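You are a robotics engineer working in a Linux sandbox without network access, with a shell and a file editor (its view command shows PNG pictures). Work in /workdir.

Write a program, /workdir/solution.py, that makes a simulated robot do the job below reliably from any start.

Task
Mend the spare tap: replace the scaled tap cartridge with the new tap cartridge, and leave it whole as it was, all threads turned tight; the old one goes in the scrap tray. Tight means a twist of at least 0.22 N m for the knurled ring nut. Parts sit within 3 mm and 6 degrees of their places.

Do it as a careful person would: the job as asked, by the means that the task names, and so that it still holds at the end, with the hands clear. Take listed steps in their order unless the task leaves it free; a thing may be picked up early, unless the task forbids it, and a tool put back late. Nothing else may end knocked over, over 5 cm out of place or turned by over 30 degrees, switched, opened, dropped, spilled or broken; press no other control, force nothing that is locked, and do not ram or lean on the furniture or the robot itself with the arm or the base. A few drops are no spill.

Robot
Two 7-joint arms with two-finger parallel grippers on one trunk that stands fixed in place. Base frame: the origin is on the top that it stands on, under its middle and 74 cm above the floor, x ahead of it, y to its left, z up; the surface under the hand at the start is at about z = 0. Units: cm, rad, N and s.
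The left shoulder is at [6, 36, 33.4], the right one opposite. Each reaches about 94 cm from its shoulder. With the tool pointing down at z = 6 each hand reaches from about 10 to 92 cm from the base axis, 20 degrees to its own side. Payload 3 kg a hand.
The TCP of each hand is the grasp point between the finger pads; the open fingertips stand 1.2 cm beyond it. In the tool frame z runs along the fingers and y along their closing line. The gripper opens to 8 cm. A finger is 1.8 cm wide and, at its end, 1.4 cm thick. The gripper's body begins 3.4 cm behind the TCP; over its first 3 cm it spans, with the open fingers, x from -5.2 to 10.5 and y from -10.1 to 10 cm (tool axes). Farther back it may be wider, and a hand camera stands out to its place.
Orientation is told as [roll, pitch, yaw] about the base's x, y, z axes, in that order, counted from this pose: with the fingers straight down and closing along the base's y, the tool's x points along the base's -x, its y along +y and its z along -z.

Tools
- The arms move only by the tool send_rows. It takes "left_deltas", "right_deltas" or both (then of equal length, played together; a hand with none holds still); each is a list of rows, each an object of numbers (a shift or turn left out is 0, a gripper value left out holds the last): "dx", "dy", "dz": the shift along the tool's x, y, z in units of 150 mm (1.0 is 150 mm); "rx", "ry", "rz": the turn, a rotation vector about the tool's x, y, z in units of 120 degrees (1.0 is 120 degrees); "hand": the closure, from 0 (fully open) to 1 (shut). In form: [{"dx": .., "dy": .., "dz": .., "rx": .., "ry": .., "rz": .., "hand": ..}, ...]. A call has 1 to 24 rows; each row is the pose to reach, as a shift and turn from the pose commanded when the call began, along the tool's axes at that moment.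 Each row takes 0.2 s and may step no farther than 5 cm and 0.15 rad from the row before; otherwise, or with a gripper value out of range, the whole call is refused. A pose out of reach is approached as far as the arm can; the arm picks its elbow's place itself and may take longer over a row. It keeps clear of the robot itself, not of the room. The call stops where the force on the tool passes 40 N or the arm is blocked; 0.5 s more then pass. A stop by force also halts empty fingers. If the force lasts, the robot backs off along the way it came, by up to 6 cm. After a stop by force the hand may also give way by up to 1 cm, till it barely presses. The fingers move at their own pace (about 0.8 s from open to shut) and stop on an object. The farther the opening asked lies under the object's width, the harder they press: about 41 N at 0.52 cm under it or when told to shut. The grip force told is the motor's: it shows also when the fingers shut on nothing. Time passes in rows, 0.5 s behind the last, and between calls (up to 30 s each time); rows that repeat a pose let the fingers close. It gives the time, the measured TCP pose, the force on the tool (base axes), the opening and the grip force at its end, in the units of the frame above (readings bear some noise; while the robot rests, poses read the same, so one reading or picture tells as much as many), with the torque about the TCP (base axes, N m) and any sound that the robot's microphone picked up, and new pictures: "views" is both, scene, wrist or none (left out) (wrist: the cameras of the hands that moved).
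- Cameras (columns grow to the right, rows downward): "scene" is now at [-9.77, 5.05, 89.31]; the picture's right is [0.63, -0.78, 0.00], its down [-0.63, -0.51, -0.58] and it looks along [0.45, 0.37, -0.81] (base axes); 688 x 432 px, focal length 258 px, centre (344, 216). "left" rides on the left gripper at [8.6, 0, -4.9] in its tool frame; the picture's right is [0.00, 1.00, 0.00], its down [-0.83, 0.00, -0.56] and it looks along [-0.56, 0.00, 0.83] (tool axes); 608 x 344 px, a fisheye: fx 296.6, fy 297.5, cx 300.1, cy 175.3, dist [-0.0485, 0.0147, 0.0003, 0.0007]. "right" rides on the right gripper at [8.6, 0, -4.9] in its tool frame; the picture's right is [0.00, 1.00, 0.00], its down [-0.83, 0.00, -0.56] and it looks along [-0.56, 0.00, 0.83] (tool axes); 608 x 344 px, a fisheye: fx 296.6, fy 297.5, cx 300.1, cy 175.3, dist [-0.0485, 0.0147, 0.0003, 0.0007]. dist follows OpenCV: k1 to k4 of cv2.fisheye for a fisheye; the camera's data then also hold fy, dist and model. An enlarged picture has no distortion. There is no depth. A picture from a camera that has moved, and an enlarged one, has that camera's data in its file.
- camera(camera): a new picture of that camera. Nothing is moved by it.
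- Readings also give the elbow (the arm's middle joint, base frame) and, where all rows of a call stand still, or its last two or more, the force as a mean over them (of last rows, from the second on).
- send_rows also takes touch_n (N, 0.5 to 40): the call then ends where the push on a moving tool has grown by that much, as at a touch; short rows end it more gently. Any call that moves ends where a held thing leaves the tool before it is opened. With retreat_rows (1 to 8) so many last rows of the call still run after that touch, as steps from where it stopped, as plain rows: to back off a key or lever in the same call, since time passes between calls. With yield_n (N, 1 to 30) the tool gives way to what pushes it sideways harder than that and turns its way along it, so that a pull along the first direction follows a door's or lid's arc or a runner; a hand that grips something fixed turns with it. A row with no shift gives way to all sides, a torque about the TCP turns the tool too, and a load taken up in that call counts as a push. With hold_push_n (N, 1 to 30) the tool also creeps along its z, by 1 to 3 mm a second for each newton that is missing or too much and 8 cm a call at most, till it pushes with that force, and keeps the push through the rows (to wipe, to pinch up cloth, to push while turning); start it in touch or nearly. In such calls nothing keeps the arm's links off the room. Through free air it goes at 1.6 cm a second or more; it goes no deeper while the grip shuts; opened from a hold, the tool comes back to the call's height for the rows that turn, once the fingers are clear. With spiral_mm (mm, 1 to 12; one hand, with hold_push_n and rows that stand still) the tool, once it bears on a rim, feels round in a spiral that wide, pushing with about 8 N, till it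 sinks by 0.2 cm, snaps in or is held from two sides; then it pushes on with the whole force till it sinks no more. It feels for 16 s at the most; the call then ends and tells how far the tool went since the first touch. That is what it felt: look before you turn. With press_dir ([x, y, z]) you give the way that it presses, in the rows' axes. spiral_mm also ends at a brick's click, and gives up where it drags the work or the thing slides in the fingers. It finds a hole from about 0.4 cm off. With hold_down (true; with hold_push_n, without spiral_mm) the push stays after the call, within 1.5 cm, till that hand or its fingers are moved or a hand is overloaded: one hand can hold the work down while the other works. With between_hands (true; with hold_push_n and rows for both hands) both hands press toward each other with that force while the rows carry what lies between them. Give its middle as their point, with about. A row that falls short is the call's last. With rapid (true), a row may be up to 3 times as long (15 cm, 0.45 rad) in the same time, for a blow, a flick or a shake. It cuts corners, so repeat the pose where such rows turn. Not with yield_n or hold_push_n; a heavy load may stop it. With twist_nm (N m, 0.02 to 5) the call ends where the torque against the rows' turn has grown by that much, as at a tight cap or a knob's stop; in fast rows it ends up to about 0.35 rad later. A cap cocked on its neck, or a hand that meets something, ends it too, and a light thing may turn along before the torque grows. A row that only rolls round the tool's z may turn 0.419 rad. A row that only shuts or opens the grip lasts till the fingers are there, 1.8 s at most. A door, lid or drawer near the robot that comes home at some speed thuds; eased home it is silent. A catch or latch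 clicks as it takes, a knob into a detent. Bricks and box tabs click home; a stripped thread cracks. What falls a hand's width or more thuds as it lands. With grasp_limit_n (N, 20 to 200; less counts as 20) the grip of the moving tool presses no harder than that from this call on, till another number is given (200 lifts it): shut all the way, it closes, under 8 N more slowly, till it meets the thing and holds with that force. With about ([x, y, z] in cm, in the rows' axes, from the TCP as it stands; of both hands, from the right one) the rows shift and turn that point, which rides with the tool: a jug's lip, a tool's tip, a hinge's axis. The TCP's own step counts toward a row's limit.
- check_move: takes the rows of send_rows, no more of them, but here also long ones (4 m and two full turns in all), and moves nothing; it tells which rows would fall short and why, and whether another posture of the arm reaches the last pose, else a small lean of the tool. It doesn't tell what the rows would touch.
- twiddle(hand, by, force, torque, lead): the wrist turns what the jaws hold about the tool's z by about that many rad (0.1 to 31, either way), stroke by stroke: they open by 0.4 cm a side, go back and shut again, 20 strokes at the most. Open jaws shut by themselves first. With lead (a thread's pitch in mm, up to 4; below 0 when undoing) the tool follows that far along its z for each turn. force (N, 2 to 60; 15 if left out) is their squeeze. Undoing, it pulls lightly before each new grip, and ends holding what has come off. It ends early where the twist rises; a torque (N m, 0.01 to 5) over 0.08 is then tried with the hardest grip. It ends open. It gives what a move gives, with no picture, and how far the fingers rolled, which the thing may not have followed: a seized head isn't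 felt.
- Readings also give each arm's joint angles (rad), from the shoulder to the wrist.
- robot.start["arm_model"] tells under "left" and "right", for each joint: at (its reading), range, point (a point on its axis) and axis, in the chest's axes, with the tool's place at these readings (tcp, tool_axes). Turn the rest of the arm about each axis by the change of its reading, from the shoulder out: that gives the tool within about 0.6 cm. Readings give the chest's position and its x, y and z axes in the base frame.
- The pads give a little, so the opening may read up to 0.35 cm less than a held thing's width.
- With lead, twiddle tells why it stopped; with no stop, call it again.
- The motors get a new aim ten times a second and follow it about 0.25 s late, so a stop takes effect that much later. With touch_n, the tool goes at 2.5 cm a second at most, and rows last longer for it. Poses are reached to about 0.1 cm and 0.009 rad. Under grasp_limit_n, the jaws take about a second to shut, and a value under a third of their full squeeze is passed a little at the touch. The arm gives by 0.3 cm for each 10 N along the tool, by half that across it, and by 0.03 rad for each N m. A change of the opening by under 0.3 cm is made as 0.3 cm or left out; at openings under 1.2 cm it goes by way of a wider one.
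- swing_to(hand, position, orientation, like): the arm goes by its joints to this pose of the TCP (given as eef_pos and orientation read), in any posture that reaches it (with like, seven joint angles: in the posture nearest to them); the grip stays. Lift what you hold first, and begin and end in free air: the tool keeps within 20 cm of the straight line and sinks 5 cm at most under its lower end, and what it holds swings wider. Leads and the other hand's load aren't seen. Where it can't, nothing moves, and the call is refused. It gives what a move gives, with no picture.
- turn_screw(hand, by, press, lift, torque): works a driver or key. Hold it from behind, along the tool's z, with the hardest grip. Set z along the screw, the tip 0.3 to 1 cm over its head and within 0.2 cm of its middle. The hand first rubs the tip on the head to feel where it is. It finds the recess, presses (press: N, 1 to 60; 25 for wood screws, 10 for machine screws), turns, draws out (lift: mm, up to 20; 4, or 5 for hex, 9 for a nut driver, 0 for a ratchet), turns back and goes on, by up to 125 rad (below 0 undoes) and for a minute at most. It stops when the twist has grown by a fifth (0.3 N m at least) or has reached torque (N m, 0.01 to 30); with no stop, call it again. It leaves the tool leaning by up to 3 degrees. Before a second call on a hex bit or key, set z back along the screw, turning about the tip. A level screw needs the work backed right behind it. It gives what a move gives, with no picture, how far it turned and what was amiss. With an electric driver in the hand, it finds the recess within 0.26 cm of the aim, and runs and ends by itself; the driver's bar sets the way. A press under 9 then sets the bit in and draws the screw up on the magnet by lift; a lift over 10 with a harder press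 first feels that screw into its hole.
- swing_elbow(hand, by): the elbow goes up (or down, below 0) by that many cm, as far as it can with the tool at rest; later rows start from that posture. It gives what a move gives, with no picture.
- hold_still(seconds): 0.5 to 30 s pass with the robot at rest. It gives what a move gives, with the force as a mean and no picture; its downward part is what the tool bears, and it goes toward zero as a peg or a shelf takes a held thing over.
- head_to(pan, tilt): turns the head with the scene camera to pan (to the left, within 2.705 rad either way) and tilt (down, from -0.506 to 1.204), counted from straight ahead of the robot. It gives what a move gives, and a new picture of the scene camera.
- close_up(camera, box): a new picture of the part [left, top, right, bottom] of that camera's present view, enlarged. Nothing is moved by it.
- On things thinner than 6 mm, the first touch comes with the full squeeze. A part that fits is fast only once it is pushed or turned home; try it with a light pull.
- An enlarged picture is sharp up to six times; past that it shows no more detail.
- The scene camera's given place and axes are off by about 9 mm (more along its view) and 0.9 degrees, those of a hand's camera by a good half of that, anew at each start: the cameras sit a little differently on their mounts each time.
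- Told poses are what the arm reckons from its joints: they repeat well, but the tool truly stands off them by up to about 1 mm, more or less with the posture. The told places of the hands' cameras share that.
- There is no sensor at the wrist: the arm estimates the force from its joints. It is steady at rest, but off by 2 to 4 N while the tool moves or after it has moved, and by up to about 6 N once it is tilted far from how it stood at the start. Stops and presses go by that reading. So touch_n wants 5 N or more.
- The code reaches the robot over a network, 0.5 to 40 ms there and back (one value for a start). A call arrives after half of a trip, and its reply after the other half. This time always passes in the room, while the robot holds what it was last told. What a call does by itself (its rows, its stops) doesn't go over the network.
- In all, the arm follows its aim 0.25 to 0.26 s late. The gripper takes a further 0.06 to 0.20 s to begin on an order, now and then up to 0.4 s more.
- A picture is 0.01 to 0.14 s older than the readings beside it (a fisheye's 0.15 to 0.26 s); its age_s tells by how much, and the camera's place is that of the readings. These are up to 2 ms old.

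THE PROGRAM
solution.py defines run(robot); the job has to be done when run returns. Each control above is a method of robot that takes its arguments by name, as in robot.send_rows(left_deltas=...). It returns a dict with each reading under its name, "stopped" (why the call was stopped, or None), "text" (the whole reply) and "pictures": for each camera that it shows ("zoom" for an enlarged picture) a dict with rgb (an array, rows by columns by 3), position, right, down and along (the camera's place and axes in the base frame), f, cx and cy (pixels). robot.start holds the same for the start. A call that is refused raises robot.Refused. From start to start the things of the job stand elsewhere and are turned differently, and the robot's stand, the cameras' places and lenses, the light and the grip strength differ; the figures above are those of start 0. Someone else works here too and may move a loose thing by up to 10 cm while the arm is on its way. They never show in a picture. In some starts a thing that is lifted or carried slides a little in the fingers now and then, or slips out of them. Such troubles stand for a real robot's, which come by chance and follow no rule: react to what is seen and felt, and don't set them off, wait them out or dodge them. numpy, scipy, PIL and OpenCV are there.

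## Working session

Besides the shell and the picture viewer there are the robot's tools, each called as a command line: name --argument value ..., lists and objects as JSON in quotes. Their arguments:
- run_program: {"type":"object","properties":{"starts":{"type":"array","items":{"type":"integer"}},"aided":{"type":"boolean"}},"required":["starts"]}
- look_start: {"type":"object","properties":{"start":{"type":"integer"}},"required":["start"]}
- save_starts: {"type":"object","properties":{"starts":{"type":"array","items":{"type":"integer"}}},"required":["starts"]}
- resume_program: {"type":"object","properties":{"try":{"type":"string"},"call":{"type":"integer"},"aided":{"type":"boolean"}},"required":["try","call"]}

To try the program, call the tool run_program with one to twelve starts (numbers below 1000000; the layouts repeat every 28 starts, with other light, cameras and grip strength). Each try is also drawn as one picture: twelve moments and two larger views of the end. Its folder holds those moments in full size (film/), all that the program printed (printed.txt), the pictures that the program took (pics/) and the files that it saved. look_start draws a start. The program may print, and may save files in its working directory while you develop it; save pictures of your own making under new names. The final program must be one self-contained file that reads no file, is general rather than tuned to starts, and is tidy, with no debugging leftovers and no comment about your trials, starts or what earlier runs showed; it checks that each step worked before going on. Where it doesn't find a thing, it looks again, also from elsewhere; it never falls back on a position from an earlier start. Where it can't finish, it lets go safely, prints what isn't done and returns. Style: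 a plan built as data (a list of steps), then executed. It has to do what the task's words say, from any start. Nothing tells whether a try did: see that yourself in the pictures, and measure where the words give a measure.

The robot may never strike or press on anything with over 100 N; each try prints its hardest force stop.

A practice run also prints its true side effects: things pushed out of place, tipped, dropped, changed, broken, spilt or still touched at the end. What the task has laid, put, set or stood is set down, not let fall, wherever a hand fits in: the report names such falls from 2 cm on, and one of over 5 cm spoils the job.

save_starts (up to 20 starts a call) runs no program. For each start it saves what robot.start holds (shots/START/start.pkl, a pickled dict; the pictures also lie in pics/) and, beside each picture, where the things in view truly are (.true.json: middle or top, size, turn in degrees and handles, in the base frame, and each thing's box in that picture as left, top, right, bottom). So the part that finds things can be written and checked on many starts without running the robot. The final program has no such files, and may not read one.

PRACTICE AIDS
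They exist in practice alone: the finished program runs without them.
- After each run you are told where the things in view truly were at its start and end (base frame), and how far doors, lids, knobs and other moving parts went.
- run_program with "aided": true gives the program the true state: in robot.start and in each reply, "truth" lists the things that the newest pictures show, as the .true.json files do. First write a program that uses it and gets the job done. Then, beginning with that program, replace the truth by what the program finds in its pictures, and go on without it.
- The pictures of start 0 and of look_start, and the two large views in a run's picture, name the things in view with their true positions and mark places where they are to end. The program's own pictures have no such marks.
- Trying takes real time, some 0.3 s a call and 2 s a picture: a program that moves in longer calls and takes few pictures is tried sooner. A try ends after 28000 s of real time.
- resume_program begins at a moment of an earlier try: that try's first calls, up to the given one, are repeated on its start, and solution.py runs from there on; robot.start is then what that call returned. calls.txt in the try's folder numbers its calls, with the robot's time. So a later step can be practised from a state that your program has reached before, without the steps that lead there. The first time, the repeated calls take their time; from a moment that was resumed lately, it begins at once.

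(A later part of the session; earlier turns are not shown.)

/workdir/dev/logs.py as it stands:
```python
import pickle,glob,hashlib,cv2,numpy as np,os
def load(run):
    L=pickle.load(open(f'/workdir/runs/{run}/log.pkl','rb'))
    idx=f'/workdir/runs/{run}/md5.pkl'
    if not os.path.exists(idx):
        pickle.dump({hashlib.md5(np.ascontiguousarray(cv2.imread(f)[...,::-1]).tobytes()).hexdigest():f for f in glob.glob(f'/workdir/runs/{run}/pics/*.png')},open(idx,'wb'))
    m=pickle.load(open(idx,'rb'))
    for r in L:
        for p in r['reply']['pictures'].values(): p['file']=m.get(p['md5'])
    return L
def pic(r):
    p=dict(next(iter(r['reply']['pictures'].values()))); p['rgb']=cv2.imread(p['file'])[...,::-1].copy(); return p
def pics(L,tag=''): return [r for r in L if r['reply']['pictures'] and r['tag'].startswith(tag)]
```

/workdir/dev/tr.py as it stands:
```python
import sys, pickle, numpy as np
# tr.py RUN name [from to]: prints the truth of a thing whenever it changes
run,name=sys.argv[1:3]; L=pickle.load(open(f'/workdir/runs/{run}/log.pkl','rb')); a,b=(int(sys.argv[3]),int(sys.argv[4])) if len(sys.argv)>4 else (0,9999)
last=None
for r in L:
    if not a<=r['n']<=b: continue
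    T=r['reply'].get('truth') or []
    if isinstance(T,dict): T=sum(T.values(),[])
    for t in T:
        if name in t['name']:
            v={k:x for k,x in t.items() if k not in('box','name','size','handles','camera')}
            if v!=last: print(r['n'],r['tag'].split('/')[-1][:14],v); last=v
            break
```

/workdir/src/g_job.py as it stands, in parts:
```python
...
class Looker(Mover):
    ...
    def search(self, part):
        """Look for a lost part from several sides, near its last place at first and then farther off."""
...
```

```bash
cd /workdir; cp -r src /tmp/src_v4; ls runs | tail -15; cat dev/ev.py dev/why.py dev/env.py; for r in 27 4 22 7; do echo == $r; cat runs/028_*$r/printed.txt 2>/dev/null | head -30; done
```

```text
027_start25
027_start26
027_start6
028_start0
028_start1
028_start10
028_start2
028_start22
028_start23
028_start27
028_start3
028_start4
028_start5
028_start7
028_start9
import sys, pickle, numpy as np
np.set_printoptions(precision=2, suppress=True, linewidth=200)
run = sys.argv[1]; depth = int(sys.argv[2]) if len(sys.argv) > 2 else 2
ev = pickle.load(open(f'/workdir/runs/{run}/ev.pkl', 'rb'))
for e in sorted(ev, key=lambda e: (e['n0'], e['path'].count('/'))):
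    if e['path'].count('/') < depth:
        print('  ' * e['path'].count('/') + e['name'], f"{e['n0']+1}-{e['n']} t={e['clock']:.0f} cpu={e['cpu']:.1f}", (max(e['fits']) if e['fits'] else ''), e['err'] or '')
exec(open('/workdir/dev/env.py').read())
import collections
for a in sys.argv[1:]:
    run=a.split(':')[0]; ev=evs(run); L=load(run)
    e=next(e for e in ev if e['name'].startswith('hold') and e['err'] and 'no hand' in e['err']) if ':' not in a else None
    n=e['n'] if e else int(a.split(':')[1]); job=job_at(run,n); room=job.room
    part=PARTS[e['name'].split(':')[-1] if e else a.split(':')[2]]; frame=room.places()[part]
    print(run,n,part.name,place_of(frame),'yaw',round(np.degrees(yaw_of(frame))),'tilt',round(tilt_of(frame),2),{p.name:place_of(f).round(0).tolist() for p,f in room.loose.items() if p is not part})
    obstacles=room.fixtures if part in room.mounted else room.obstacles(part)
    for hand in job.hands:
        for use in USES:
            c=collections.Counter(); best=-9
            for g in job.grasps(hand,part,frame[2,:3],use):
                goal=frame@g.frame; pts=hand_points(g.grip.width+1.6)
                if carry(goal,pts)[:,2].min()<0.2+room.ground(place_of(goal)): c['table']+=1
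                elif not hand.suits(goal): c['suits']+=1
                else:
                    d=[min(clearance([o],carry(backed(goal,by),pts)) for by in (0,2,4)) for o in obstacles]; best=max(best,min(d))
                    c['ok' if min(d)>0.2 else f'o{np.argmin(d)}']+=1
            if c: print('  ',hand.side,use,dict(c),round(best,2))
    if e: print('  checks:',[r['reply']['text'][:150] for r in L[e['n0']:e['n']] if r['name']=='check_move' and 'every row' not in r['reply']['text']][:2], sum(r['name']=='check_move' for r in L[e['n0']:e['n']]))
import sys, pickle, numpy as np, cv2
sys.path.insert(0,'/workdir/dev')
from logs import *; from mont import mont
_src=''.join(open(f'/workdir/src/{f}.py').read() for f in 'a_base c_view d_room e_parts b_hand f_find g_job'.split())
exec(compile(_src,'solution','exec'))
np.set_printoptions(precision=2,suppress=True,linewidth=200)
PARTS={p.name:p for p in (HANDLE,DOME,NUT,NEW,OLD)}
def evs(run): return pickle.load(open(f'/workdir/runs/{run}/ev.pkl','rb'))
def view_of(r,state=None,load=True):
    st=(state or r['state'])['hands'][r['args']['camera']]; own=r['state']['hands'][r['args']['camera']] if r['state'] else st
    sc=[(finger_shape(own['gap']),own['pose'])]
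    if own['part'] and load: sc.append((PARTS[own['part']].shape,own['pose']@own['load']))
    return View(pic(r),st['mount'],sc,st['cast'])
def room_of(st):
    class H: shoulder=None
    hs=[H(),H()]; hs[0].shoulder=np.array([6,-36.]); hs[1].shoulder=np.array([6,36.])
    room=Room(hs); room.tap=st['tap']; room.tray=st['tray']; room.loose={PARTS[n]:f for n,f in st['loose'].items()}; room.mounted=[PARTS[n] for n in st['mounted']]
    return room
def draw(view,items,crop=None,gain=None,up=1):
    gain=gain or max(1,min(3,110/max(view.rgb.mean(),1)))
    im=np.clip(view.rgb[...,::-1]*float(gain),0,255).astype(np.uint8).copy()
    if up>1: im=cv2.resize(im,None,fx=up,fy=up,interpolation=cv2.INTER_CUBIC)
    allp=[]
    for (shape,frame),col in zip(items,[(0,255,0),(255,0,255),(0,255,255),(255,255,0)]*5):
        px=(view.project(carry(frame,shape.outline(view,frame)[0]))+0.5)*up-0.5; allp.append(px)
        for u,v in px: cv2.circle(im,(int(round(u*16)),int(round(v*16))),14,col,-1,cv2.LINE_AA,4)
    if crop and allp and len(np.concatenate(allp)):
        px=np.concatenate(allp); c=(px.min(0)+px.max(0))/2; h=(px.max(0)-px.min(0)).max()/2*1.15+10
        im=cv2.getRectSubPix(im,(int(2*h),int(2*h)),tuple(map(float,c))); im=cv2.resize(im,(crop,crop),interpolation=cv2.INTER_AREA)
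    return cv2.rotate(im,cv2.ROTATE_180)
def sheet(path,ims,S=320,labels=None):
    out=[]
    for i,im in enumerate(ims):
        k=S/max(im.shape[:2]); im=cv2.resize(im,None,fx=k,fy=k,interpolation=cv2.INTER_AREA); c=np.zeros((S,S,3),np.uint8); c[:im.shape[0],:im.shape[1]]=im[:S,:S]
        if labels: cv2.putText(c,labels[i],(3,13),0,0.42,(0,255,255),1)
        out.append(c)
    W=max(1,min(len(out),1300//S))
    while len(out)%W: out.append(out[0]*0)
    cv2.imwrite(path,np.vstack([np.hstack(out[i:i+W]) for i in range(0,len(out),W)]))
class Fake:
    class Refused(Exception): pass
    def __init__(self,start): self.start=start
    def check_move(self,**k): return dict(text='every row is in reach')
def job_at(run,n):
    L=load(run); layout=int(run.split('start')[1])%28
    job=Job(Fake(pickle.load(open(f'/workdir/shots/{layout}/start.pkl','rb'))))
    k=n-1
    while 'left_eef_pos' not in L[k]['reply']: k-=1
    job.link.reading=L[k]['reply']; st=L[min(n,len(L)-1)]['state']; room=job.room
    room.tap=st['tap']; room.tray=st['tray']; room.loose={PARTS[n]:f for n,f in st['loose'].items()}; room.mounted=[PARTS[n] for n in st['mounted']]
    R=pickle.load(open(f'/workdir/runs/{run}/room.pkl','rb')); room.bare=R['bare']; room.plan=Plan(place_of(room.tap),36,0.5)
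    if R['pts'] is not None: room.fixtures.append(Heap(R['pts'],0.5))
    for h in job.hands:
        s=st['hands'][h.side]; h.aim=h.pose; h.mount=s['mount']; h.part=s['part'] and PARTS[s['part']]; h.load=s['load']; h.width=s['gap']
    return job
== 27
INJECT tilt new cartridge 206 [26.25  7.39 15.07] 1.4
put the new cartridge in: the new cartridge left the fingers
put the new cartridge in: the right hand finds no way
put the new cartridge in: the right hand finds no way
put the new cartridge in: the right hand finds no way
put the new cartridge in: the right hand finds no way
put the new cartridge in: the right hand finds no way
Stopped: it went wrong too often. Not done: put the new cartridge in; screw the ring nut on tight; press the dome cover on; put the handle on; take the hands away
real 533
== 4
INJECT tilt dome cover 95 [17.61  6.04 10.64] 1.1
take the dome cover off: the dome cover left the fingers
take the dome cover off: the dome cover did not come to rest
take the dome cover off: the dome cover did not come to rest
take the dome cover off: the dome cover did not come to rest
take the dome cover off: the dome cover did not come to rest
take the dome cover off: the dome cover did not come to rest
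Stopped: it went wrong too often. Not done: take the dome cover off; unscrew the ring nut; put the scaled cartridge in the scrap tray; put the new cartridge in; screw the ring nut on tight; press the dome cover on; put the handle on; take the hands away
real 904
== 22
put the scaled cartridge in the scrap tray: the scaled cartridge left the fingers
INJECT tilt scaled cartridge 206 [33.74  1.96 16.65] 1.3
put the scaled cartridge in the scrap tray: the scaled cartridge left the fingers
put the scaled cartridge in the scrap tray: the right hand finds no way
put the scaled cartridge in the scrap tray: the fingers missed the scaled cartridge
put the scaled cartridge in the scrap tray: the fingers missed the scaled cartridge
put the scaled cartridge in the scrap tray: the fingers missed the scaled cartridge
Stopped: it went wrong too often. Not done: put the scaled cartridge in the scrap tray; put the new cartridge in; screw the ring nut on tight; press the dome cover on; put the handle on; take the hands away
real 899
== 7
INJECT tilt new cartridge 206 [26.25  7.39 15.07] 1.4
put the new cartridge in: the new cartridge left the fingers
put the new cartridge in: the right hand finds no way
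put the new cartridge in: the right hand finds no way
put the new cartridge in: the right hand finds no way
put the new cartridge in: the right hand finds no way
put the new cartridge in: the right hand finds no way
Stopped: it went wrong too often. Not done: put the new cartridge in; screw the ring nut on tight; press the dome cover on; put the handle on; take the hands away
real 533
INJECT drop handle 65 [36.34 15.31 19.35] 0.0
take the handle off: the handle left the fingers
take the handle off: the right hand was held up: stopped in row 7 (right hand): the force on the tool changed by as much as was asked; the commanded pose now lies on the row's line, as far along as the tool got
take the handle off: the right hand was held up: stopped in row 7 (right hand): the force on the tool changed by as much as was asked; the commanded pose now lies on the row's line, as far along as the tool got
take the handle off: the right hand was held up: stopped in row 7 (right hand): the force on the tool changed by as much as was asked; the commanded pose now lies on the row's line, as far along as the tool got
take the handle off: the right hand was held up: stopped in row 7 (right hand): the force on the tool changed by as much as was asked; the commanded pose now lies on the row's line, as far along as the tool got
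take the handle off: the right hand was held up: stopped in row 7 (right hand): the force on the tool changed by as much as was asked; the commanded pose now lies on the row's line, as far along as the tool got
Stopped: it went wrong too often. Not done: take the handle off; take the dome cover off; unscrew the ring nut; put the scaled cartridge in the scrap tray; put the new cartridge in; screw the ring nut on tight; press the dome cover on; put the handle on; take the hands away
real 325
```

```bash
cd /workdir; python3 dev/ev.py 028_start4 4 | sed -n 8,70p | cut -c1-170; python3 dev/tr.py 028_start4 dome 90 200 | head -60
```

```text
  hold:right:handle 49-60 t=68 cpu=0.4 0.17 
    pick:right:handle 49-60 t=68 cpu=0.4 0.17 
      approach:right:handle 49-53 t=57 cpu=0.4 0.17 
      lift_off:right:handle 59-60 t=68 cpu=0.0  
  set_aside:right:right 61-73 t=81 cpu=2.5 0.55 
    sight_load:right 61-62 t=69 cpu=0.2 0.44 
    table_spot:right:right 63-63 t=69 cpu=0.2  
      choose_spot:right 63-63 t=69 cpu=0.1  
    travel:right 64-65 t=72 cpu=0.1  
    set_down:right 66-73 t=81 cpu=2.0 0.55 
      sight_load:right 66-67 t=73 cpu=0.2 0.45 
      locate:right:handle 72-73 t=81 cpu=1.8 0.55 
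take_off:dome cover 74-97 t=105 cpu=0.9 0.42 Setback('the dome cover left the fingers')
  hold:right:dome cover 74-84 t=96 cpu=0.3 0.36 
    pick:right:dome cover 74-84 t=96 cpu=0.3 0.36 
      approach:right:dome cover 74-78 t=86 cpu=0.3 0.36 
      lift_off:right:dome cover 83-84 t=96 cpu=0.0  
  set_aside:right:right 85-97 t=105 cpu=0.5 0.42 Setback('the dome cover left the fingers')
    sight_load:right 85-86 t=97 cpu=0.2 0.42 
    table_spot:right:right 87-87 t=97 cpu=0.1  
      choose_spot:right 87-87 t=97 cpu=0.1  
    table_spot:right:right 89-89 t=97 cpu=0.1  
      choose_spot:right 89-89 t=97 cpu=0.1  
    travel:right 90-91 t=100 cpu=0.0  
come_free 98-101 t=113 cpu=0.0  
take_off:dome cover 102-327 t=439 cpu=66.8 0.61 Setback('the dome cover did not come to rest')
  hold:right:dome cover 102-327 t=439 cpu=66.8 0.61 Setback('the dome cover did not come to rest')
    search:dome cover 102-118 t=130 cpu=3.3 0.46 
      engage:right 102-101 t=113 cpu=0.0  
      travel:right 103-104 t=117 cpu=0.0  
      travel:right 108-110 t=123 cpu=0.0  
      travel:right 114-116 t=129 cpu=0.0  
    pick:right:dome cover 119-118 t=130 cpu=0.0  
    pick:right:dome cover 119-118 t=130 cpu=0.6  
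    pick:left:dome cover 119-118 t=130 cpu=0.6  
    pick:right:dome cover 119-132 t=150 cpu=1.4 0.41 
      find_fallen:dome cover 119-118 t=130 cpu=3.0 0.46 
      approach:right:dome cover 119-118 t=130 cpu=0.0  
      approach:right:dome cover 119-118 t=130 cpu=0.6  
      approach:left:dome cover 119-118 t=130 cpu=0.6  
      approach:right:dome cover 119-124 t=139 cpu=1.1 0.41 
      sight_part:right:dome cover 127-128 t=144 cpu=0.3 0.37 
    set_aside:right:right 133-147 t=171 cpu=5.5 0.55 
      sight_load:right 133-134 t=151 cpu=0.2 0.55 
      table_spot:right:right 135-137 t=151 cpu=5.1  
      travel:right 138-141 t=164 cpu=0.1  
      set_down:right 142-147 t=171 cpu=0.2 0.51 
    search:dome cover 148-165 t=191 cpu=3.3 0.34 
      engage:right 148-147 t=171 cpu=0.0  
      travel:right 149-150 t=175 cpu=0.0  
      travel:right 154-156 t=180 cpu=0.0  
      travel:right 160-163 t=190 cpu=0.0  
    pick:right:dome cover 166-165 t=191 cpu=0.0  
    pick:right:dome cover 166-165 t=191 cpu=0.6  
    pick:left:dome cover 166-165 t=191 cpu=0.6  
    pick:right:dome cover 166-180 t=215 cpu=1.3 0.41 
      find_fallen:dome cover 166-165 t=191 cpu=3.0 0.34 
      approach:right:dome cover 166-165 t=191 cpu=0.0  
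      approach:right:dome cover 166-165 t=191 cpu=0.6  
      approach:left:dome cover 166-165 t=191 cpu=0.6  
      approach:right:dome cover 166-171 t=204 cpu=1.0 0.37 
      sight_part:right:dome cover 175-176 t=210 cpu=0.3 0.41 
    set_aside:right:right 181-193 t=238 cpu=5.1 0.56 
90 travel:right {'centre': [35.5, 25.5, 16.9], 'yaw': -90.0, 'tilt': 0, 'foot_top_z': [15.8, 18.0]}
91 travel:right {'centre': [17.6, 6.0, 10.1], 'yaw': -120.0, 'tilt': 0, 'foot_top_z': [9.0, 11.2]}
95 set_aside:righ {'centre': [17.7, 5.5, 10.4], 'yaw': -143.0, 'tilt': 63, 'foot_top_z': [7.0, 13.8]}
96 set_aside:righ {'centre': [17.4, 7.7, 2.5], 'yaw': 165.0, 'tilt': 99, 'foot_top_z': [-0.9, 5.9]}
97 set_aside:righ {'centre': [17.5, 8.8, 1.1], 'yaw': 127.0, 'tilt': 180, 'foot_top_z': [0.0, 2.2]}
131 pick:right:dom {'centre': [17.4, 8.8, 1.1], 'yaw': 127.0, 'tilt': 180, 'foot_top_z': [0.0, 2.2]}
132 pick:right:dom {'centre': [17.4, 8.8, 3.2], 'yaw': 127.0, 'tilt': 180, 'foot_top_z': [2.0, 4.3]}
133 sight_load:rig {'centre': [17.4, 8.8, 3.1], 'yaw': 127.0, 'tilt': 180, 'foot_top_z': [2.0, 4.2]}
140 travel:right {'centre': [14.9, 3.7, 7.9], 'yaw': -20.0, 'tilt': 112, 'foot_top_z': [5.2, 10.6]}
141 travel:right {'centre': [14.6, 3.0, 6.4], 'yaw': -33.0, 'tilt': 107, 'foot_top_z': [3.2, 9.6]}
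142 sight_load:rig {'centre': [14.5, 3.0, 6.4], 'yaw': -33.0, 'tilt': 107, 'foot_top_z': [3.2, 9.6]}
144 set_down:right {'centre': [14.6, 3.0, 3.2], 'yaw': -34.0, 'tilt': 108, 'foot_top_z': [0.0, 6.4]}
145 set_down:right {'centre': [14.6, 3.1, 2.5], 'yaw': -34.0, 'tilt': 108, 'foot_top_z': [-0.7, 5.7]}
146 set_down:right {'centre': [12.8, -0.3, 1.1], 'yaw': -32.0, 'tilt': 180, 'foot_top_z': [0.0, 2.2]}
179 pick:right:dom {'centre': [12.7, -0.2, 1.1], 'yaw': -32.0, 'tilt': 180, 'foot_top_z': [0.0, 2.2]}
180 pick:right:dom {'centre': [12.7, -0.3, 3.1], 'yaw': -32.0, 'tilt': 180, 'foot_top_z': [2.0, 4.2]}
186 travel:right {'centre': [15.4, -0.1, 27.3], 'yaw': -168.0, 'tilt': 113, 'foot_top_z': [23.9, 30.8]}
187 travel:right {'centre': [15.9, 0.1, 6.4], 'yaw': 175.0, 'tilt': 108, 'foot_top_z': [3.2, 9.6]}
188 sight_load:rig {'centre': [15.9, 0.1, 6.4], 'yaw': 175.0, 'tilt': 108, 'foot_top_z': [3.3, 9.6]}
190 set_down:right {'centre': [16.0, 0.1, 3.2], 'yaw': 174.0, 'tilt': 108, 'foot_top_z': [0.0, 6.4]}
191 set_down:right {'centre': [16.0, 0.1, 2.5], 'yaw': 174.0, 'tilt': 108, 'foot_top_z': [-0.7, 5.6]}
192 set_down:right {'centre': [15.2, -2.6, 1.1], 'yaw': -178.0, 'tilt': 180, 'foot_top_z': [0.0, 2.2]}
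```

```bash
cd /workdir; python3 dev/ev.py 028_start22 4 | sed -n '/scrap/,$p' | cut -c1-170 | head -120
```

```text
scrap:scaled cartridge 151-163 t=205 cpu=0.2 0.35 Setback('the scaled cartridge left the fingers')
  hold:right:scaled cartridge 151-163 t=205 cpu=0.2 0.35 Setback('the scaled cartridge left the fingers')
    pick:right:scaled cartridge 151-163 t=205 cpu=0.2 0.35 Setback('the scaled cartridge left the fingers')
      approach:right:scaled cartridge 151-155 t=193 cpu=0.2 0.35 
      lift_off:right:scaled cartridge 162-163 t=205 cpu=0.0  Setback('the scaled cartridge left the fingers')
come_free 164-167 t=212 cpu=0.0  
scrap:scaled cartridge 168-208 t=278 cpu=34.5 0.46 Setback('the scaled cartridge left the fingers')
  hold:right:scaled cartridge 168-196 t=269 cpu=33.6 0.46 
    search:scaled cartridge 168-183 t=226 cpu=31.8 0.34 
      engage:right 168-167 t=212 cpu=0.0  
      travel:right 169-170 t=213 cpu=0.0  
      travel:right 174-175 t=217 cpu=0.0  
      travel:right 179-181 t=225 cpu=0.0  
    pick:right:scaled cartridge 184-196 t=269 cpu=1.9 0.46 
      find_fallen:scaled cartridge 184-183 t=226 cpu=31.5 0.34 
      approach:right:scaled cartridge 184-188 t=258 cpu=1.1 0.46 
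      sight_part:right:scaled cartridge 191-192 t=263 cpu=0.7 0.4 
  sight_load:right 197-198 t=270 cpu=0.3 0.3 
  reach_tray:right 199-208 t=278 cpu=0.5  Setback('the scaled cartridge left the fingers')
    choose_spot:right 199-199 t=270 cpu=0.1  
    table_spot:right:right 201-201 t=270 cpu=0.3  
      choose_spot:right 201-201 t=270 cpu=0.3  
    travel:right 202-203 t=274 cpu=0.0  
come_free 209-212 t=285 cpu=0.0  
scrap:scaled cartridge 213-339 t=518 cpu=109.0 0.52 Setback('the right hand finds no way')
  hold:right:scaled cartridge 213-339 t=518 cpu=109.0 0.52 Setback('the right hand finds no way')
    search:scaled cartridge 213-228 t=303 cpu=16.6 0.39 
      engage:right 213-212 t=285 cpu=0.0  
      travel:right 214-215 t=288 cpu=0.0  
      travel:right 219-221 t=297 cpu=0.0  
      travel:right 225-226 t=302 cpu=0.0  
    pick:right:scaled cartridge 229-228 t=303 cpu=0.0  
    pick:right:scaled cartridge 229-228 t=303 cpu=0.2  
    pick:left:scaled cartridge 229-228 t=303 cpu=0.2  
    pick:right:scaled cartridge 229-242 t=341 cpu=4.9 0.42 
      find_fallen:scaled cartridge 229-228 t=303 cpu=16.4 0.39 
      approach:right:scaled cartridge 229-228 t=303 cpu=0.0  
      approach:right:scaled cartridge 229-228 t=303 cpu=0.2  
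      approach:left:scaled cartridge 229-228 t=303 cpu=0.2  
      approach:right:scaled cartridge 229-233 t=326 cpu=2.7 0.37 
      sight_part:right:scaled cartridge 237-238 t=334 cpu=2.2 0.42 
    set_aside:right:right 243-254 t=362 cpu=5.3 0.42 
      sight_load:right 243-244 t=342 cpu=0.2 0.42 
      table_spot:right:right 245-245 t=342 cpu=4.7  
      travel:right 246-248 t=355 cpu=0.1  
      set_down:right 249-254 t=362 cpu=0.3 0.37 
    search:scaled cartridge 255-270 t=376 cpu=19.0 0.43 
      engage:right 255-254 t=362 cpu=0.0  
      travel:right 256-257 t=364 cpu=0.0  
      travel:right 261-263 t=371 cpu=0.0  
      travel:right 267-268 t=375 cpu=0.0  
    pick:right:scaled cartridge 271-339 t=518 cpu=62.7 0.52 Setback('the right hand finds no way')
      find_fallen:scaled cartridge 271-270 t=376 cpu=18.9 0.43 
      approach:right:scaled cartridge 271-339 t=518 cpu=62.7 0.52 Setback('the right hand finds no way')
come_free 340-341 t=521 cpu=0.0  
scrap:scaled cartridge 342-383 t=602 cpu=39.4 0.39 Setback('the fingers missed the scaled cartridge')
  hold:right:scaled cartridge 342-383 t=602 cpu=39.4 0.39 Setback('the fingers missed the scaled cartridge')
    search:scaled cartridge 342-370 t=575 cpu=34.0 0.39 
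      engage:right 342-341 t=521 cpu=0.0  
      travel:right 343-344 t=523 cpu=0.0  
      travel:right 348-349 t=528 cpu=0.0  
      travel:right 353-354 t=532 cpu=0.0  
      find_fallen:scaled cartridge 357-356 t=533 cpu=26.1 0.26 
      engage:right 357-356 t=533 cpu=0.0  
      travel:right 358-360 t=564 cpu=0.0  
      engage:left 363-370 t=575 cpu=0.2 0.39 
    pick:right:scaled cartridge 371-370 t=575 cpu=0.0  
    pick:right:scaled cartridge 371-370 t=575 cpu=0.2  
    pick:left:scaled cartridge 371-370 t=575 cpu=0.2  
    pick:right:scaled cartridge 371-370 t=575 cpu=0.3  
    pick:left:scaled cartridge 371-383 t=602 cpu=4.8 0.34 Setback('the fingers missed the scaled cartridge')
      find_fallen:scaled cartridge 371-370 t=575 cpu=7.5 0.38 
      approach:right:scaled cartridge 371-370 t=575 cpu=0.0  
      approach:right:scaled cartridge 371-370 t=575 cpu=0.2  
      approach:left:scaled cartridge 371-370 t=575 cpu=0.2  
      approach:right:scaled cartridge 371-370 t=575 cpu=0.3  
      approach:left:scaled cartridge 371-375 t=587 cpu=3.1 0.34 
      sight_part:left:scaled cartridge 379-380 t=596 cpu=1.7 0.23 
come_free 384-387 t=609 cpu=0.0  
scrap:scaled cartridge 388-399 t=625 cpu=4.9 0.35 Setback('the fingers missed the scaled cartridge')
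  hold:right:scaled cartridge 388-399 t=625 cpu=4.9 0.35 Setback('the fingers missed the scaled cartridge')
    pick:right:scaled cartridge 388-387 t=609 cpu=0.0  
    pick:right:scaled cartridge 388-387 t=609 cpu=0.2  
    pick:left:scaled cartridge 388-387 t=609 cpu=0.2  
    pick:right:scaled cartridge 388-387 t=609 cpu=0.3  
    pick:left:scaled cartridge 388-399 t=625 cpu=4.3 0.35 Setback('the fingers missed the scaled cartridge')
      approach:right:scaled cartridge 388-387 t=609 cpu=0.0  
      approach:right:scaled cartridge 388-387 t=609 cpu=0.2  
      approach:left:scaled cartridge 388-387 t=609 cpu=0.2  
      approach:right:scaled cartridge 388-387 t=609 cpu=0.3  
      approach:left:scaled cartridge 388-392 t=612 cpu=2.7 0.35 
      sight_part:left:scaled cartridge 395-396 t=620 cpu=1.5 0.24 
come_free 400-403 t=632 cpu=0.0  
scrap:scaled cartridge 404-415 t=646 cpu=4.4 0.35 Setback('the fingers missed the scaled cartridge')
  hold:right:scaled cartridge 404-415 t=646 cpu=4.4 0.35 Setback('the fingers missed the scaled cartridge')
    pick:right:scaled cartridge 404-403 t=632 cpu=0.0  
    pick:right:scaled cartridge 404-403 t=632 cpu=0.2  
    pick:left:scaled cartridge 404-403 t=632 cpu=0.2  
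    pick:right:scaled cartridge 404-403 t=632 cpu=0.3  
    pick:left:scaled cartridge 404-415 t=646 cpu=3.8 0.35 Setback('the fingers missed the scaled cartridge')
      approach:right:scaled cartridge 404-403 t=632 cpu=0.0  
      approach:right:scaled cartridge 404-403 t=632 cpu=0.2  
      approach:left:scaled cartridge 404-403 t=632 cpu=0.2  
      approach:right:scaled cartridge 404-403 t=632 cpu=0.3  
      approach:left:scaled cartridge 404-408 t=634 cpu=2.3 0.35 
      sight_part:left:scaled cartridge 411-412 t=641 cpu=1.5 0.24 
give_up 416-422 t=659 cpu=0.0  
  come_free 416-419 t=654 cpu=0.0  
  clear_away 420-422 t=659 cpu=0.0  
    withdraw:right 420-419 t=654 cpu=0.0  
    withdraw:left 420-422 t=659 cpu=0.0  
      travel:left 420-421 t=658 cpu=0.0  
```

```bash
cd /workdir; cat dev/slide.py; python3 dev/slide.py 027 2>&1 | tail -40; grep -l "left the fingers" runs/*/printed.txt | while read f; do echo $f $(grep -c "left the fingers" $f) $(grep -c INJECT $f) $(grep "left the fingers" $f | sed 's/.*: the //; s/ left.*//' | tr '\n' ,); done
```

```text
import sys,glob,os
exec(open('/workdir/dev/env.py').read())
NAMES={'handle':'tap handle','dome cover':'dome cover','ring nut':'knurled ring nut','new cartridge':'new tap cartridge','scaled cartridge':'scaled tap cartridge'}
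def truth(r,name):
    T=r['reply'].get('truth') or []
    if isinstance(T,dict): T=sum(T.values(),[])
    return next((t for t in T if t['name']==NAMES[name]),None)
if __name__=='__main__':
  for d in sorted(sum([glob.glob(f'/workdir/runs/{p}*') for p in sys.argv[1:]],[])):
    run=os.path.basename(d)
    if not os.path.exists(d+'/log.pkl'): continue
    L=load(run); last={}
    for r in L:
        if not r.get('state'): continue
        for s,h in r['state']['hands'].items():
            if not h['part'] or s+'_eef_pos' not in r['reply']:
                if not h['part']: last.pop(s,None)
                continue
            t=truth(r,h['part'])
            if t is None: continue
            rel=carry(inv(h['pose']),t['centre'])
            if s in last and norm(rel-last[s][0])>0.27 and not any(k in r['tag'] for k in('insert','screw','snap','set_down','let_go')):
                print(run,r['n'],r['tag'].split('/')[-1][:10],h['part'],last[s][0],'->',rel,'d',rel-last[s][0],'tilt',last[s][1],t['tilt'],'hand tilt',round(np.degrees(tilt_of(h['pose']))),'gap',h['gap'])
            last[s]=(rel,t['tilt'])
027_start18 137 travel:rig ring nut [ 0.15  0.05 -1.1 ] -> [-0.11 -0.07 -1.18] d [-0.26 -0.12 -0.08] tilt 0 0 hand tilt 0 gap 3.7
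027_start18 244 travel:rig ring nut [ 0.06 -0.12 -1.21] -> [ 0.15  0.15 -1.19] d [0.09 0.27 0.02] tilt 0 0 hand tilt 0 gap 3.7
027_start19 89 travel:rig dome cover [ 0.03 -0.03 -0.54] -> [-0.08 -0.04 -0.82] d [-0.11 -0.01 -0.28] tilt 0 0 hand tilt 0 gap 4.65
027_start19 223 travel:rig new cartridge [ 0.25  0.04 -3.39] -> [ -1.12  -1.32 -17.4 ] d [ -1.37  -1.36 -14.01] tilt 0 0 hand tilt 0 gap 0.0
027_start22 91 travel:rig dome cover [-0.02  0.06 -0.51] -> [ 0.01  0.03 -1.  ] d [ 0.03 -0.03 -0.49] tilt 0 0 hand tilt 1 gap 4.64
027_start22 314 travel:rig new cartridge [-0.07 -0.02 -3.36] -> [ -0.12   0.54 -15.76] d [ -0.05   0.56 -12.4 ] tilt 0 0 hand tilt 0 gap 0.0
027_start22 435 travel:rig dome cover [ 0.04  0.08 -0.42] -> [ 0.06  0.05 -1.4 ] d [ 0.02 -0.03 -0.98] tilt 0 0 hand tilt 0 gap 4.61
027_start23 209 travel:lef new cartridge [ 1.03  0.06 -0.62] -> [  4.45   5.65 -15.74] d [  3.42   5.59 -15.12] tilt 0 0 hand tilt 29 gap 0.0
027_start25 281 travel:rig new cartridge [-0.25  0.03 -3.35] -> [ 0.09 -0.   -3.36] d [ 0.34 -0.03 -0.01] tilt 0 1 hand tilt 0 gap 0.86
027_start25 309 travel:rig ring nut [ 0.08  0.08 -1.18] -> [-0.17 -0.09 -1.15] d [-0.24 -0.16  0.03] tilt 0 1 hand tilt 0 gap 3.7
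027_start25 399 travel:rig handle [3.33 1.15 0.13] -> [3.3  0.88 0.09] d [-0.04 -0.27 -0.04] tilt 0 0 hand tilt 0 gap 4.14
runs/022_start2/printed.txt 1 0 dome cover,
runs/023_start1/printed.txt 1 0 ring nut,
runs/026_start15/printed.txt 1 0 new cartridge,
runs/026_start19/printed.txt 1 0 new cartridge,
runs/027_start19/printed.txt 1 0 new cartridge,
runs/027_start22/printed.txt 1 0 new cartridge,
runs/027_start23/printed.txt 1 0 new cartridge,
runs/028_start0/printed.txt 2 2 dome cover,handle,
runs/028_start1/printed.txt 2 2 dome cover,ring nut,
runs/028_start10/printed.txt 2 2 scaled cartridge,new cartridge,
runs/028_start22/printed.txt 2 1 scaled cartridge,scaled cartridge,
runs/028_start23/printed.txt 3 0 ring nut,ring nut,ring nut,
runs/028_start27/printed.txt 1 1 new cartridge,
runs/028_start3/printed.txt 2 2 dome cover,dome cover,
runs/028_start4/printed.txt 1 1 dome cover,
runs/028_start5/printed.txt 2 2 dome cover,ring nut,
runs/028_start7/printed.txt 1 1 handle,
runs/028_start9/printed.txt 1 1 handle,
```

```bash
cd /workdir; python3 dev/slide.py 02 2>&1 | awk '{print}' | python3 -c "
import sys,re
for l in sys.stdin:
    m=re.search(r' d \[([^\]]*)\]',l); d=[float(x) for x in m.group(1).split()]
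    if d[2]<-0.27 or abs(d[0])>0.5: print(l[:175].rstrip())
" | head -70
```

```text
022_start2 85 travel:rig dome cover [ 0.01  0.14 -0.49] -> [ 0.06  0.05 -1.14] d [ 0.06 -0.09 -0.65] tilt 0 1 hand tilt 1 gap 4.61
022_start2 294 travel:rig dome cover [ 0.05  0.14 -0.49] -> [ 0.13 -0.01 -6.23] d [ 0.07 -0.16 -5.74] tilt 0 0 hand tilt 0 gap 2.66
023_start1 131 travel:rig ring nut [ 0.23 -0.07 -1.11] -> [  4.43  -5.87 -19.09] d [  4.2   -5.8  -17.98] tilt 0 1 hand tilt 1 gap 0.0
025_start13 158 travel:rig ring nut [ 0.09  0.01 -1.21] -> [ 0.62  0.23 -1.23] d [ 0.54  0.22 -0.02] tilt 0 1 hand tilt 0 gap 3.74
025_start13 179 lift_off:r scaled cartridge [ 0.17  0.01 -3.39] -> [ 0.16  0.   -3.76] d [-0.01 -0.01 -0.37] tilt 0 0 hand tilt 0 gap 0.82
025_start13 213 travel:rig new cartridge [-0.2   0.01 -3.43] -> [-0.78  0.18 -4.17] d [-0.58  0.17 -0.74] tilt 0 1 hand tilt 1 gap 0.82
025_start15 193 travel:lef new cartridge [ 0.53  0.15 -1.26] -> [ 0.51  0.06 -1.6 ] d [-0.03 -0.08 -0.35] tilt 0 23 hand tilt 14 gap 2.28
025_start15 194 travel:lef new cartridge [ 0.51  0.06 -1.6 ] -> [ 0.75  0.02 -2.09] d [ 0.24 -0.04 -0.49] tilt 23 2 hand tilt 29 gap 2.28
026_start15 294 travel:rig new cartridge [ 0.85  0.1  -3.27] -> [  6.02  -0.93 -20.97] d [  5.17  -1.03 -17.69] tilt 0 0 hand tilt 14 gap 0.0
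026_start19 60 lift_off:r handle [ 3.28 -0.07  0.03] -> [ 3.46 -0.07 -1.83] d [ 0.18 -0.   -1.86] tilt 3 12 hand tilt 0 gap 4.09
026_start19 90 travel:rig dome cover [ 0.17 -0.12 -0.51] -> [ 0.02 -0.01 -1.58] d [-0.14  0.11 -1.07] tilt 0 2 hand tilt 0 gap 4.62
026_start19 193 travel:rig new cartridge [ 0.01  0.28 -3.41] -> [ -9.65   6.81 -27.56] d [ -9.66   6.53 -24.16] tilt 0 98 hand tilt 0 gap 0.0
026_start8 239 travel:rig new cartridge [-0.09  0.06 -1.31] -> [-0.08  0.05 -1.66] d [ 0.01 -0.01 -0.35] tilt 0 0 hand tilt 0 gap 2.3
026_start8 378 travel:rig dome cover [ 0.13 -0.04 -0.96] -> [ 0.1  -0.01 -1.31] d [-0.03  0.02 -0.35] tilt 1 0 hand tilt 1 gap 4.62
027_start19 89 travel:rig dome cover [ 0.03 -0.03 -0.54] -> [-0.08 -0.04 -0.82] d [-0.11 -0.01 -0.28] tilt 0 0 hand tilt 0 gap 4.65
027_start19 223 travel:rig new cartridge [ 0.25  0.04 -3.39] -> [ -1.12  -1.32 -17.4 ] d [ -1.37  -1.36 -14.01] tilt 0 0 hand tilt 0 gap 0.0
027_start22 91 travel:rig dome cover [-0.02  0.06 -0.51] -> [ 0.01  0.03 -1.  ] d [ 0.03 -0.03 -0.49] tilt 0 0 hand tilt 1 gap 4.64
027_start22 314 travel:rig new cartridge [-0.07 -0.02 -3.36] -> [ -0.12   0.54 -15.76] d [ -0.05   0.56 -12.4 ] tilt 0 0 hand tilt 0 gap 0.0
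027_start22 435 travel:rig dome cover [ 0.04  0.08 -0.42] -> [ 0.06  0.05 -1.4 ] d [ 0.02 -0.03 -0.98] tilt 0 0 hand tilt 0 gap 4.61
027_start23 209 travel:lef new cartridge [ 1.03  0.06 -0.62] -> [  4.45   5.65 -15.74] d [  3.42   5.59 -15.12] tilt 0 0 hand tilt 29 gap 0.0
028_start22 163 lift_off:r scaled cartridge [-0.01  0.22 -3.42] -> [-0.04  0.12 -7.97] d [-0.03 -0.1  -4.55] tilt 0 0 hand tilt 0 gap 0.0
028_start23 143 travel:rig ring nut [ 0.04 -0.01 -1.06] -> [ -1.54   1.63 -12.26] d [ -1.58   1.64 -11.2 ] tilt 0 180 hand tilt 1 gap 0.65
028_start23 181 travel:rig ring nut [-0.17  0.   -0.8 ] -> [ 0.11 -1.22 -7.19] d [ 0.28 -1.22 -6.39] tilt 180 180 hand tilt 0 gap 0.36
028_start23 220 travel:rig ring nut [ 0.39  0.02 -1.22] -> [ 0.28  0.22 -9.08] d [-0.11  0.2  -7.86] tilt 180 180 hand tilt 0 gap 0.0
028_start23 259 travel:rig ring nut [ 0.28  0.07 -1.3 ] -> [ 0.34  0.01 -1.93] d [ 0.06 -0.06 -0.63] tilt 180 179 hand tilt 0 gap 3.31
```

```bash
cd /workdir; python3 dev/ev.py 028_start7 4 | sed -n '/take_off/,$p' | cut -c1-120 | head -40; python3 dev/tr.py 028_start7 handle 60 120 | head; python3 dev/tr.py 028_start7 tray 60 200 | head -20; python3 dev/tr.py 028_start22 scaled 160 400 | cut -c1-140
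```

```text
take_off:handle 49-67 t=83 cpu=0.8 0.42 Setback('the handle left the fingers')
  hold:right:handle 49-60 t=76 cpu=0.4 0.27 
    pick:right:handle 49-60 t=76 cpu=0.4 0.27 
      approach:right:handle 49-53 t=65 cpu=0.4 0.27 
      lift_off:right:handle 59-60 t=76 cpu=0.0  
  set_aside:right:right 61-67 t=83 cpu=0.5 0.42 Setback('the handle left the fingers')
    sight_load:right 61-62 t=77 cpu=0.2 0.42 
    table_spot:right:right 63-63 t=77 cpu=0.2  
      choose_spot:right 63-63 t=77 cpu=0.1  
come_free 68-71 t=90 cpu=0.0  
take_off:handle 72-98 t=140 cpu=22.6 0.61 Setback("the right hand was held up: stopped in row 7 (right hand): the force 
  hold:right:handle 72-98 t=140 cpu=22.6 0.61 Setback("the right hand was held up: stopped in row 7 (right hand): the fo
    search:handle 72-87 t=106 cpu=17.6 0.61 
      engage:right 72-71 t=90 cpu=0.0  
      travel:right 73-74 t=91 cpu=0.0  
      travel:right 78-79 t=97 cpu=0.0  
      travel:right 83-85 t=105 cpu=0.0  
    pick:right:handle 88-87 t=106 cpu=0.0  
    pick:right:handle 88-87 t=106 cpu=0.4  
    pick:left:handle 88-87 t=106 cpu=0.4  
    pick:right:handle 88-98 t=140 cpu=4.1 0.42 Setback("the right hand was held up: stopped in row 7 (right hand): the f
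      find_fallen:handle 88-87 t=106 cpu=17.3 0.61 
      approach:right:handle 88-87 t=106 cpu=0.0  
      approach:right:handle 88-87 t=106 cpu=0.4  
      approach:left:handle 88-87 t=106 cpu=0.4  
      approach:right:handle 88-92 t=129 cpu=2.4 0.41 
      sight_part:right:handle 95-96 t=135 cpu=1.7 0.42 
come_free 99-101 t=146 cpu=0.0  
take_off:handle 102-112 t=160 cpu=4.8 0.41 Setback("the right hand was held up: stopped in row 7 (right hand): the force
  hold:right:handle 102-112 t=160 cpu=4.8 0.41 Setback("the right hand was held up: stopped in row 7 (right hand): the f
    pick:right:handle 102-101 t=146 cpu=0.0  
    pick:right:handle 102-101 t=146 cpu=0.4  
    pick:left:handle 102-101 t=146 cpu=0.4  
    pick:right:handle 102-112 t=160 cpu=3.9 0.41 Setback("the right hand was held up: stopped in row 7 (right hand): the
      approach:right:handle 102-101 t=146 cpu=0.0  
      approach:right:handle 102-101 t=146 cpu=0.4  
      approach:left:handle 102-101 t=146 cpu=0.4  
      approach:right:handle 102-106 t=150 cpu=2.2 0.41 
      sight_part:right:handle 109-110 t=156 cpu=1.6 0.38 
come_free 113-115 t=166 cpu=0.0  
60 lift_off:right {'centre': [35.5, 28.9, 17.4], 'yaw': -90.0, 'tilt': 4, 'foot_top_z': [15.3, 19.5]}
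61 sight_load:rig {'centre': [35.5, 28.9, 17.4], 'yaw': -90.0, 'tilt': 4, 'foot_top_z': [15.3, 19.4]}
65 set_aside:righ {'centre': [39.0, 17.3, 19.4], 'yaw': -145.0, 'tilt': 3, 'foot_top_z': [17.3, 21.4]}
66 set_aside:righ {'centre': [29.4, 8.4, 2.4], 'yaw': 48.0, 'tilt': 154, 'foot_top_z': [-1.5, 6.2]}
67 set_aside:righ {'centre': [28.9, 8.0, 1.2], 'yaw': 55.0, 'tilt': 175, 'foot_top_z': [-1.0, 3.4]}
60 lift_off:right {'top': [24.6, 13.8, 0.4], 'yaw': -16.0}
66 set_aside:righ {'top': [21.9, 14.1, 0.4], 'yaw': -17.0}
100 come_free {'top': [21.9, 14.0, 0.4], 'yaw': -17.0}
112 pick:right:han {'top': [21.8, 14.1, 0.4], 'yaw': -17.0}
113 come_free {'top': [21.8, 14.0, 0.4], 'yaw': -17.0}
126 pick:right:han {'top': [21.7, 14.0, 0.4], 'yaw': -17.0}
153 pick:right:han {'top': [21.2, 14.0, 0.4], 'yaw': -16.0}
160 pick:right:sca {'centre': [30.3, 30.5, 10.8], 'yaw': -90.0, 'tilt': 0, 'foot_top_z': [6.6, 15.0]}
162 lift_off:right {'centre': [30.3, 30.5, 11.6], 'yaw': -90.0, 'tilt': 0, 'foot_top_z': [7.4, 15.8]}
163 lift_off:right {'centre': [30.4, 30.5, 10.8], 'yaw': -90.0, 'tilt': 0, 'foot_top_z': [6.6, 15.0]}
196 pick:right:sca {'centre': [30.4, 30.5, 12.8], 'yaw': -90.0, 'tilt': 0, 'foot_top_z': [8.6, 17.0]}
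203 travel:right {'centre': [33.5, 2.0, 13.2], 'yaw': -120.0, 'tilt': 0, 'foot_top_z': [9.0, 17.4]}
206 reach_tray:rig {'centre': [30.8, 3.6, 16.0], 'yaw': -120.0, 'tilt': 75, 'foot_top_z': [13.0, 18.9]}
207 reach_tray:rig {'centre': [35.3, 2.6, 1.9], 'yaw': -123.0, 'tilt': 90, 'foot_top_z': [-0.7, 4.4]}
208 reach_tray:rig {'centre': [36.5, 4.5, 1.6], 'yaw': 58.0, 'tilt': 90, 'foot_top_z': [-0.9, 4.1]}
242 pick:right:sca {'centre': [36.5, 4.5, 3.6], 'yaw': 58.0, 'tilt': 90, 'foot_top_z': [1.1, 6.1]}
247 travel:right {'centre': [34.4, 1.7, 11.1], 'yaw': -146.0, 'tilt': 90, 'foot_top_z': [8.6, 13.6]}
248 travel:right {'centre': [34.1, 2.2, 5.7], 'yaw': -106.0, 'tilt': 87, 'foot_top_z': [3.0, 8.4]}
249 sight_load:rig {'centre': [34.1, 2.2, 5.7], 'yaw': -106.0, 'tilt': 87, 'foot_top_z': [2.9, 8.4]}
251 set_down:right {'centre': [34.1, 2.2, 2.5], 'yaw': -106.0, 'tilt': 87, 'foot_top_z': [-0.2, 5.2]}
252 set_down:right {'centre': [34.1, 2.2, 1.8], 'yaw': -106.0, 'tilt': 87, 'foot_top_z': [-0.9, 4.6]}
253 set_down:right {'centre': [34.1, 2.2, 1.7], 'yaw': -111.0, 'tilt': 90, 'foot_top_z': [-0.8, 4.2]}
```

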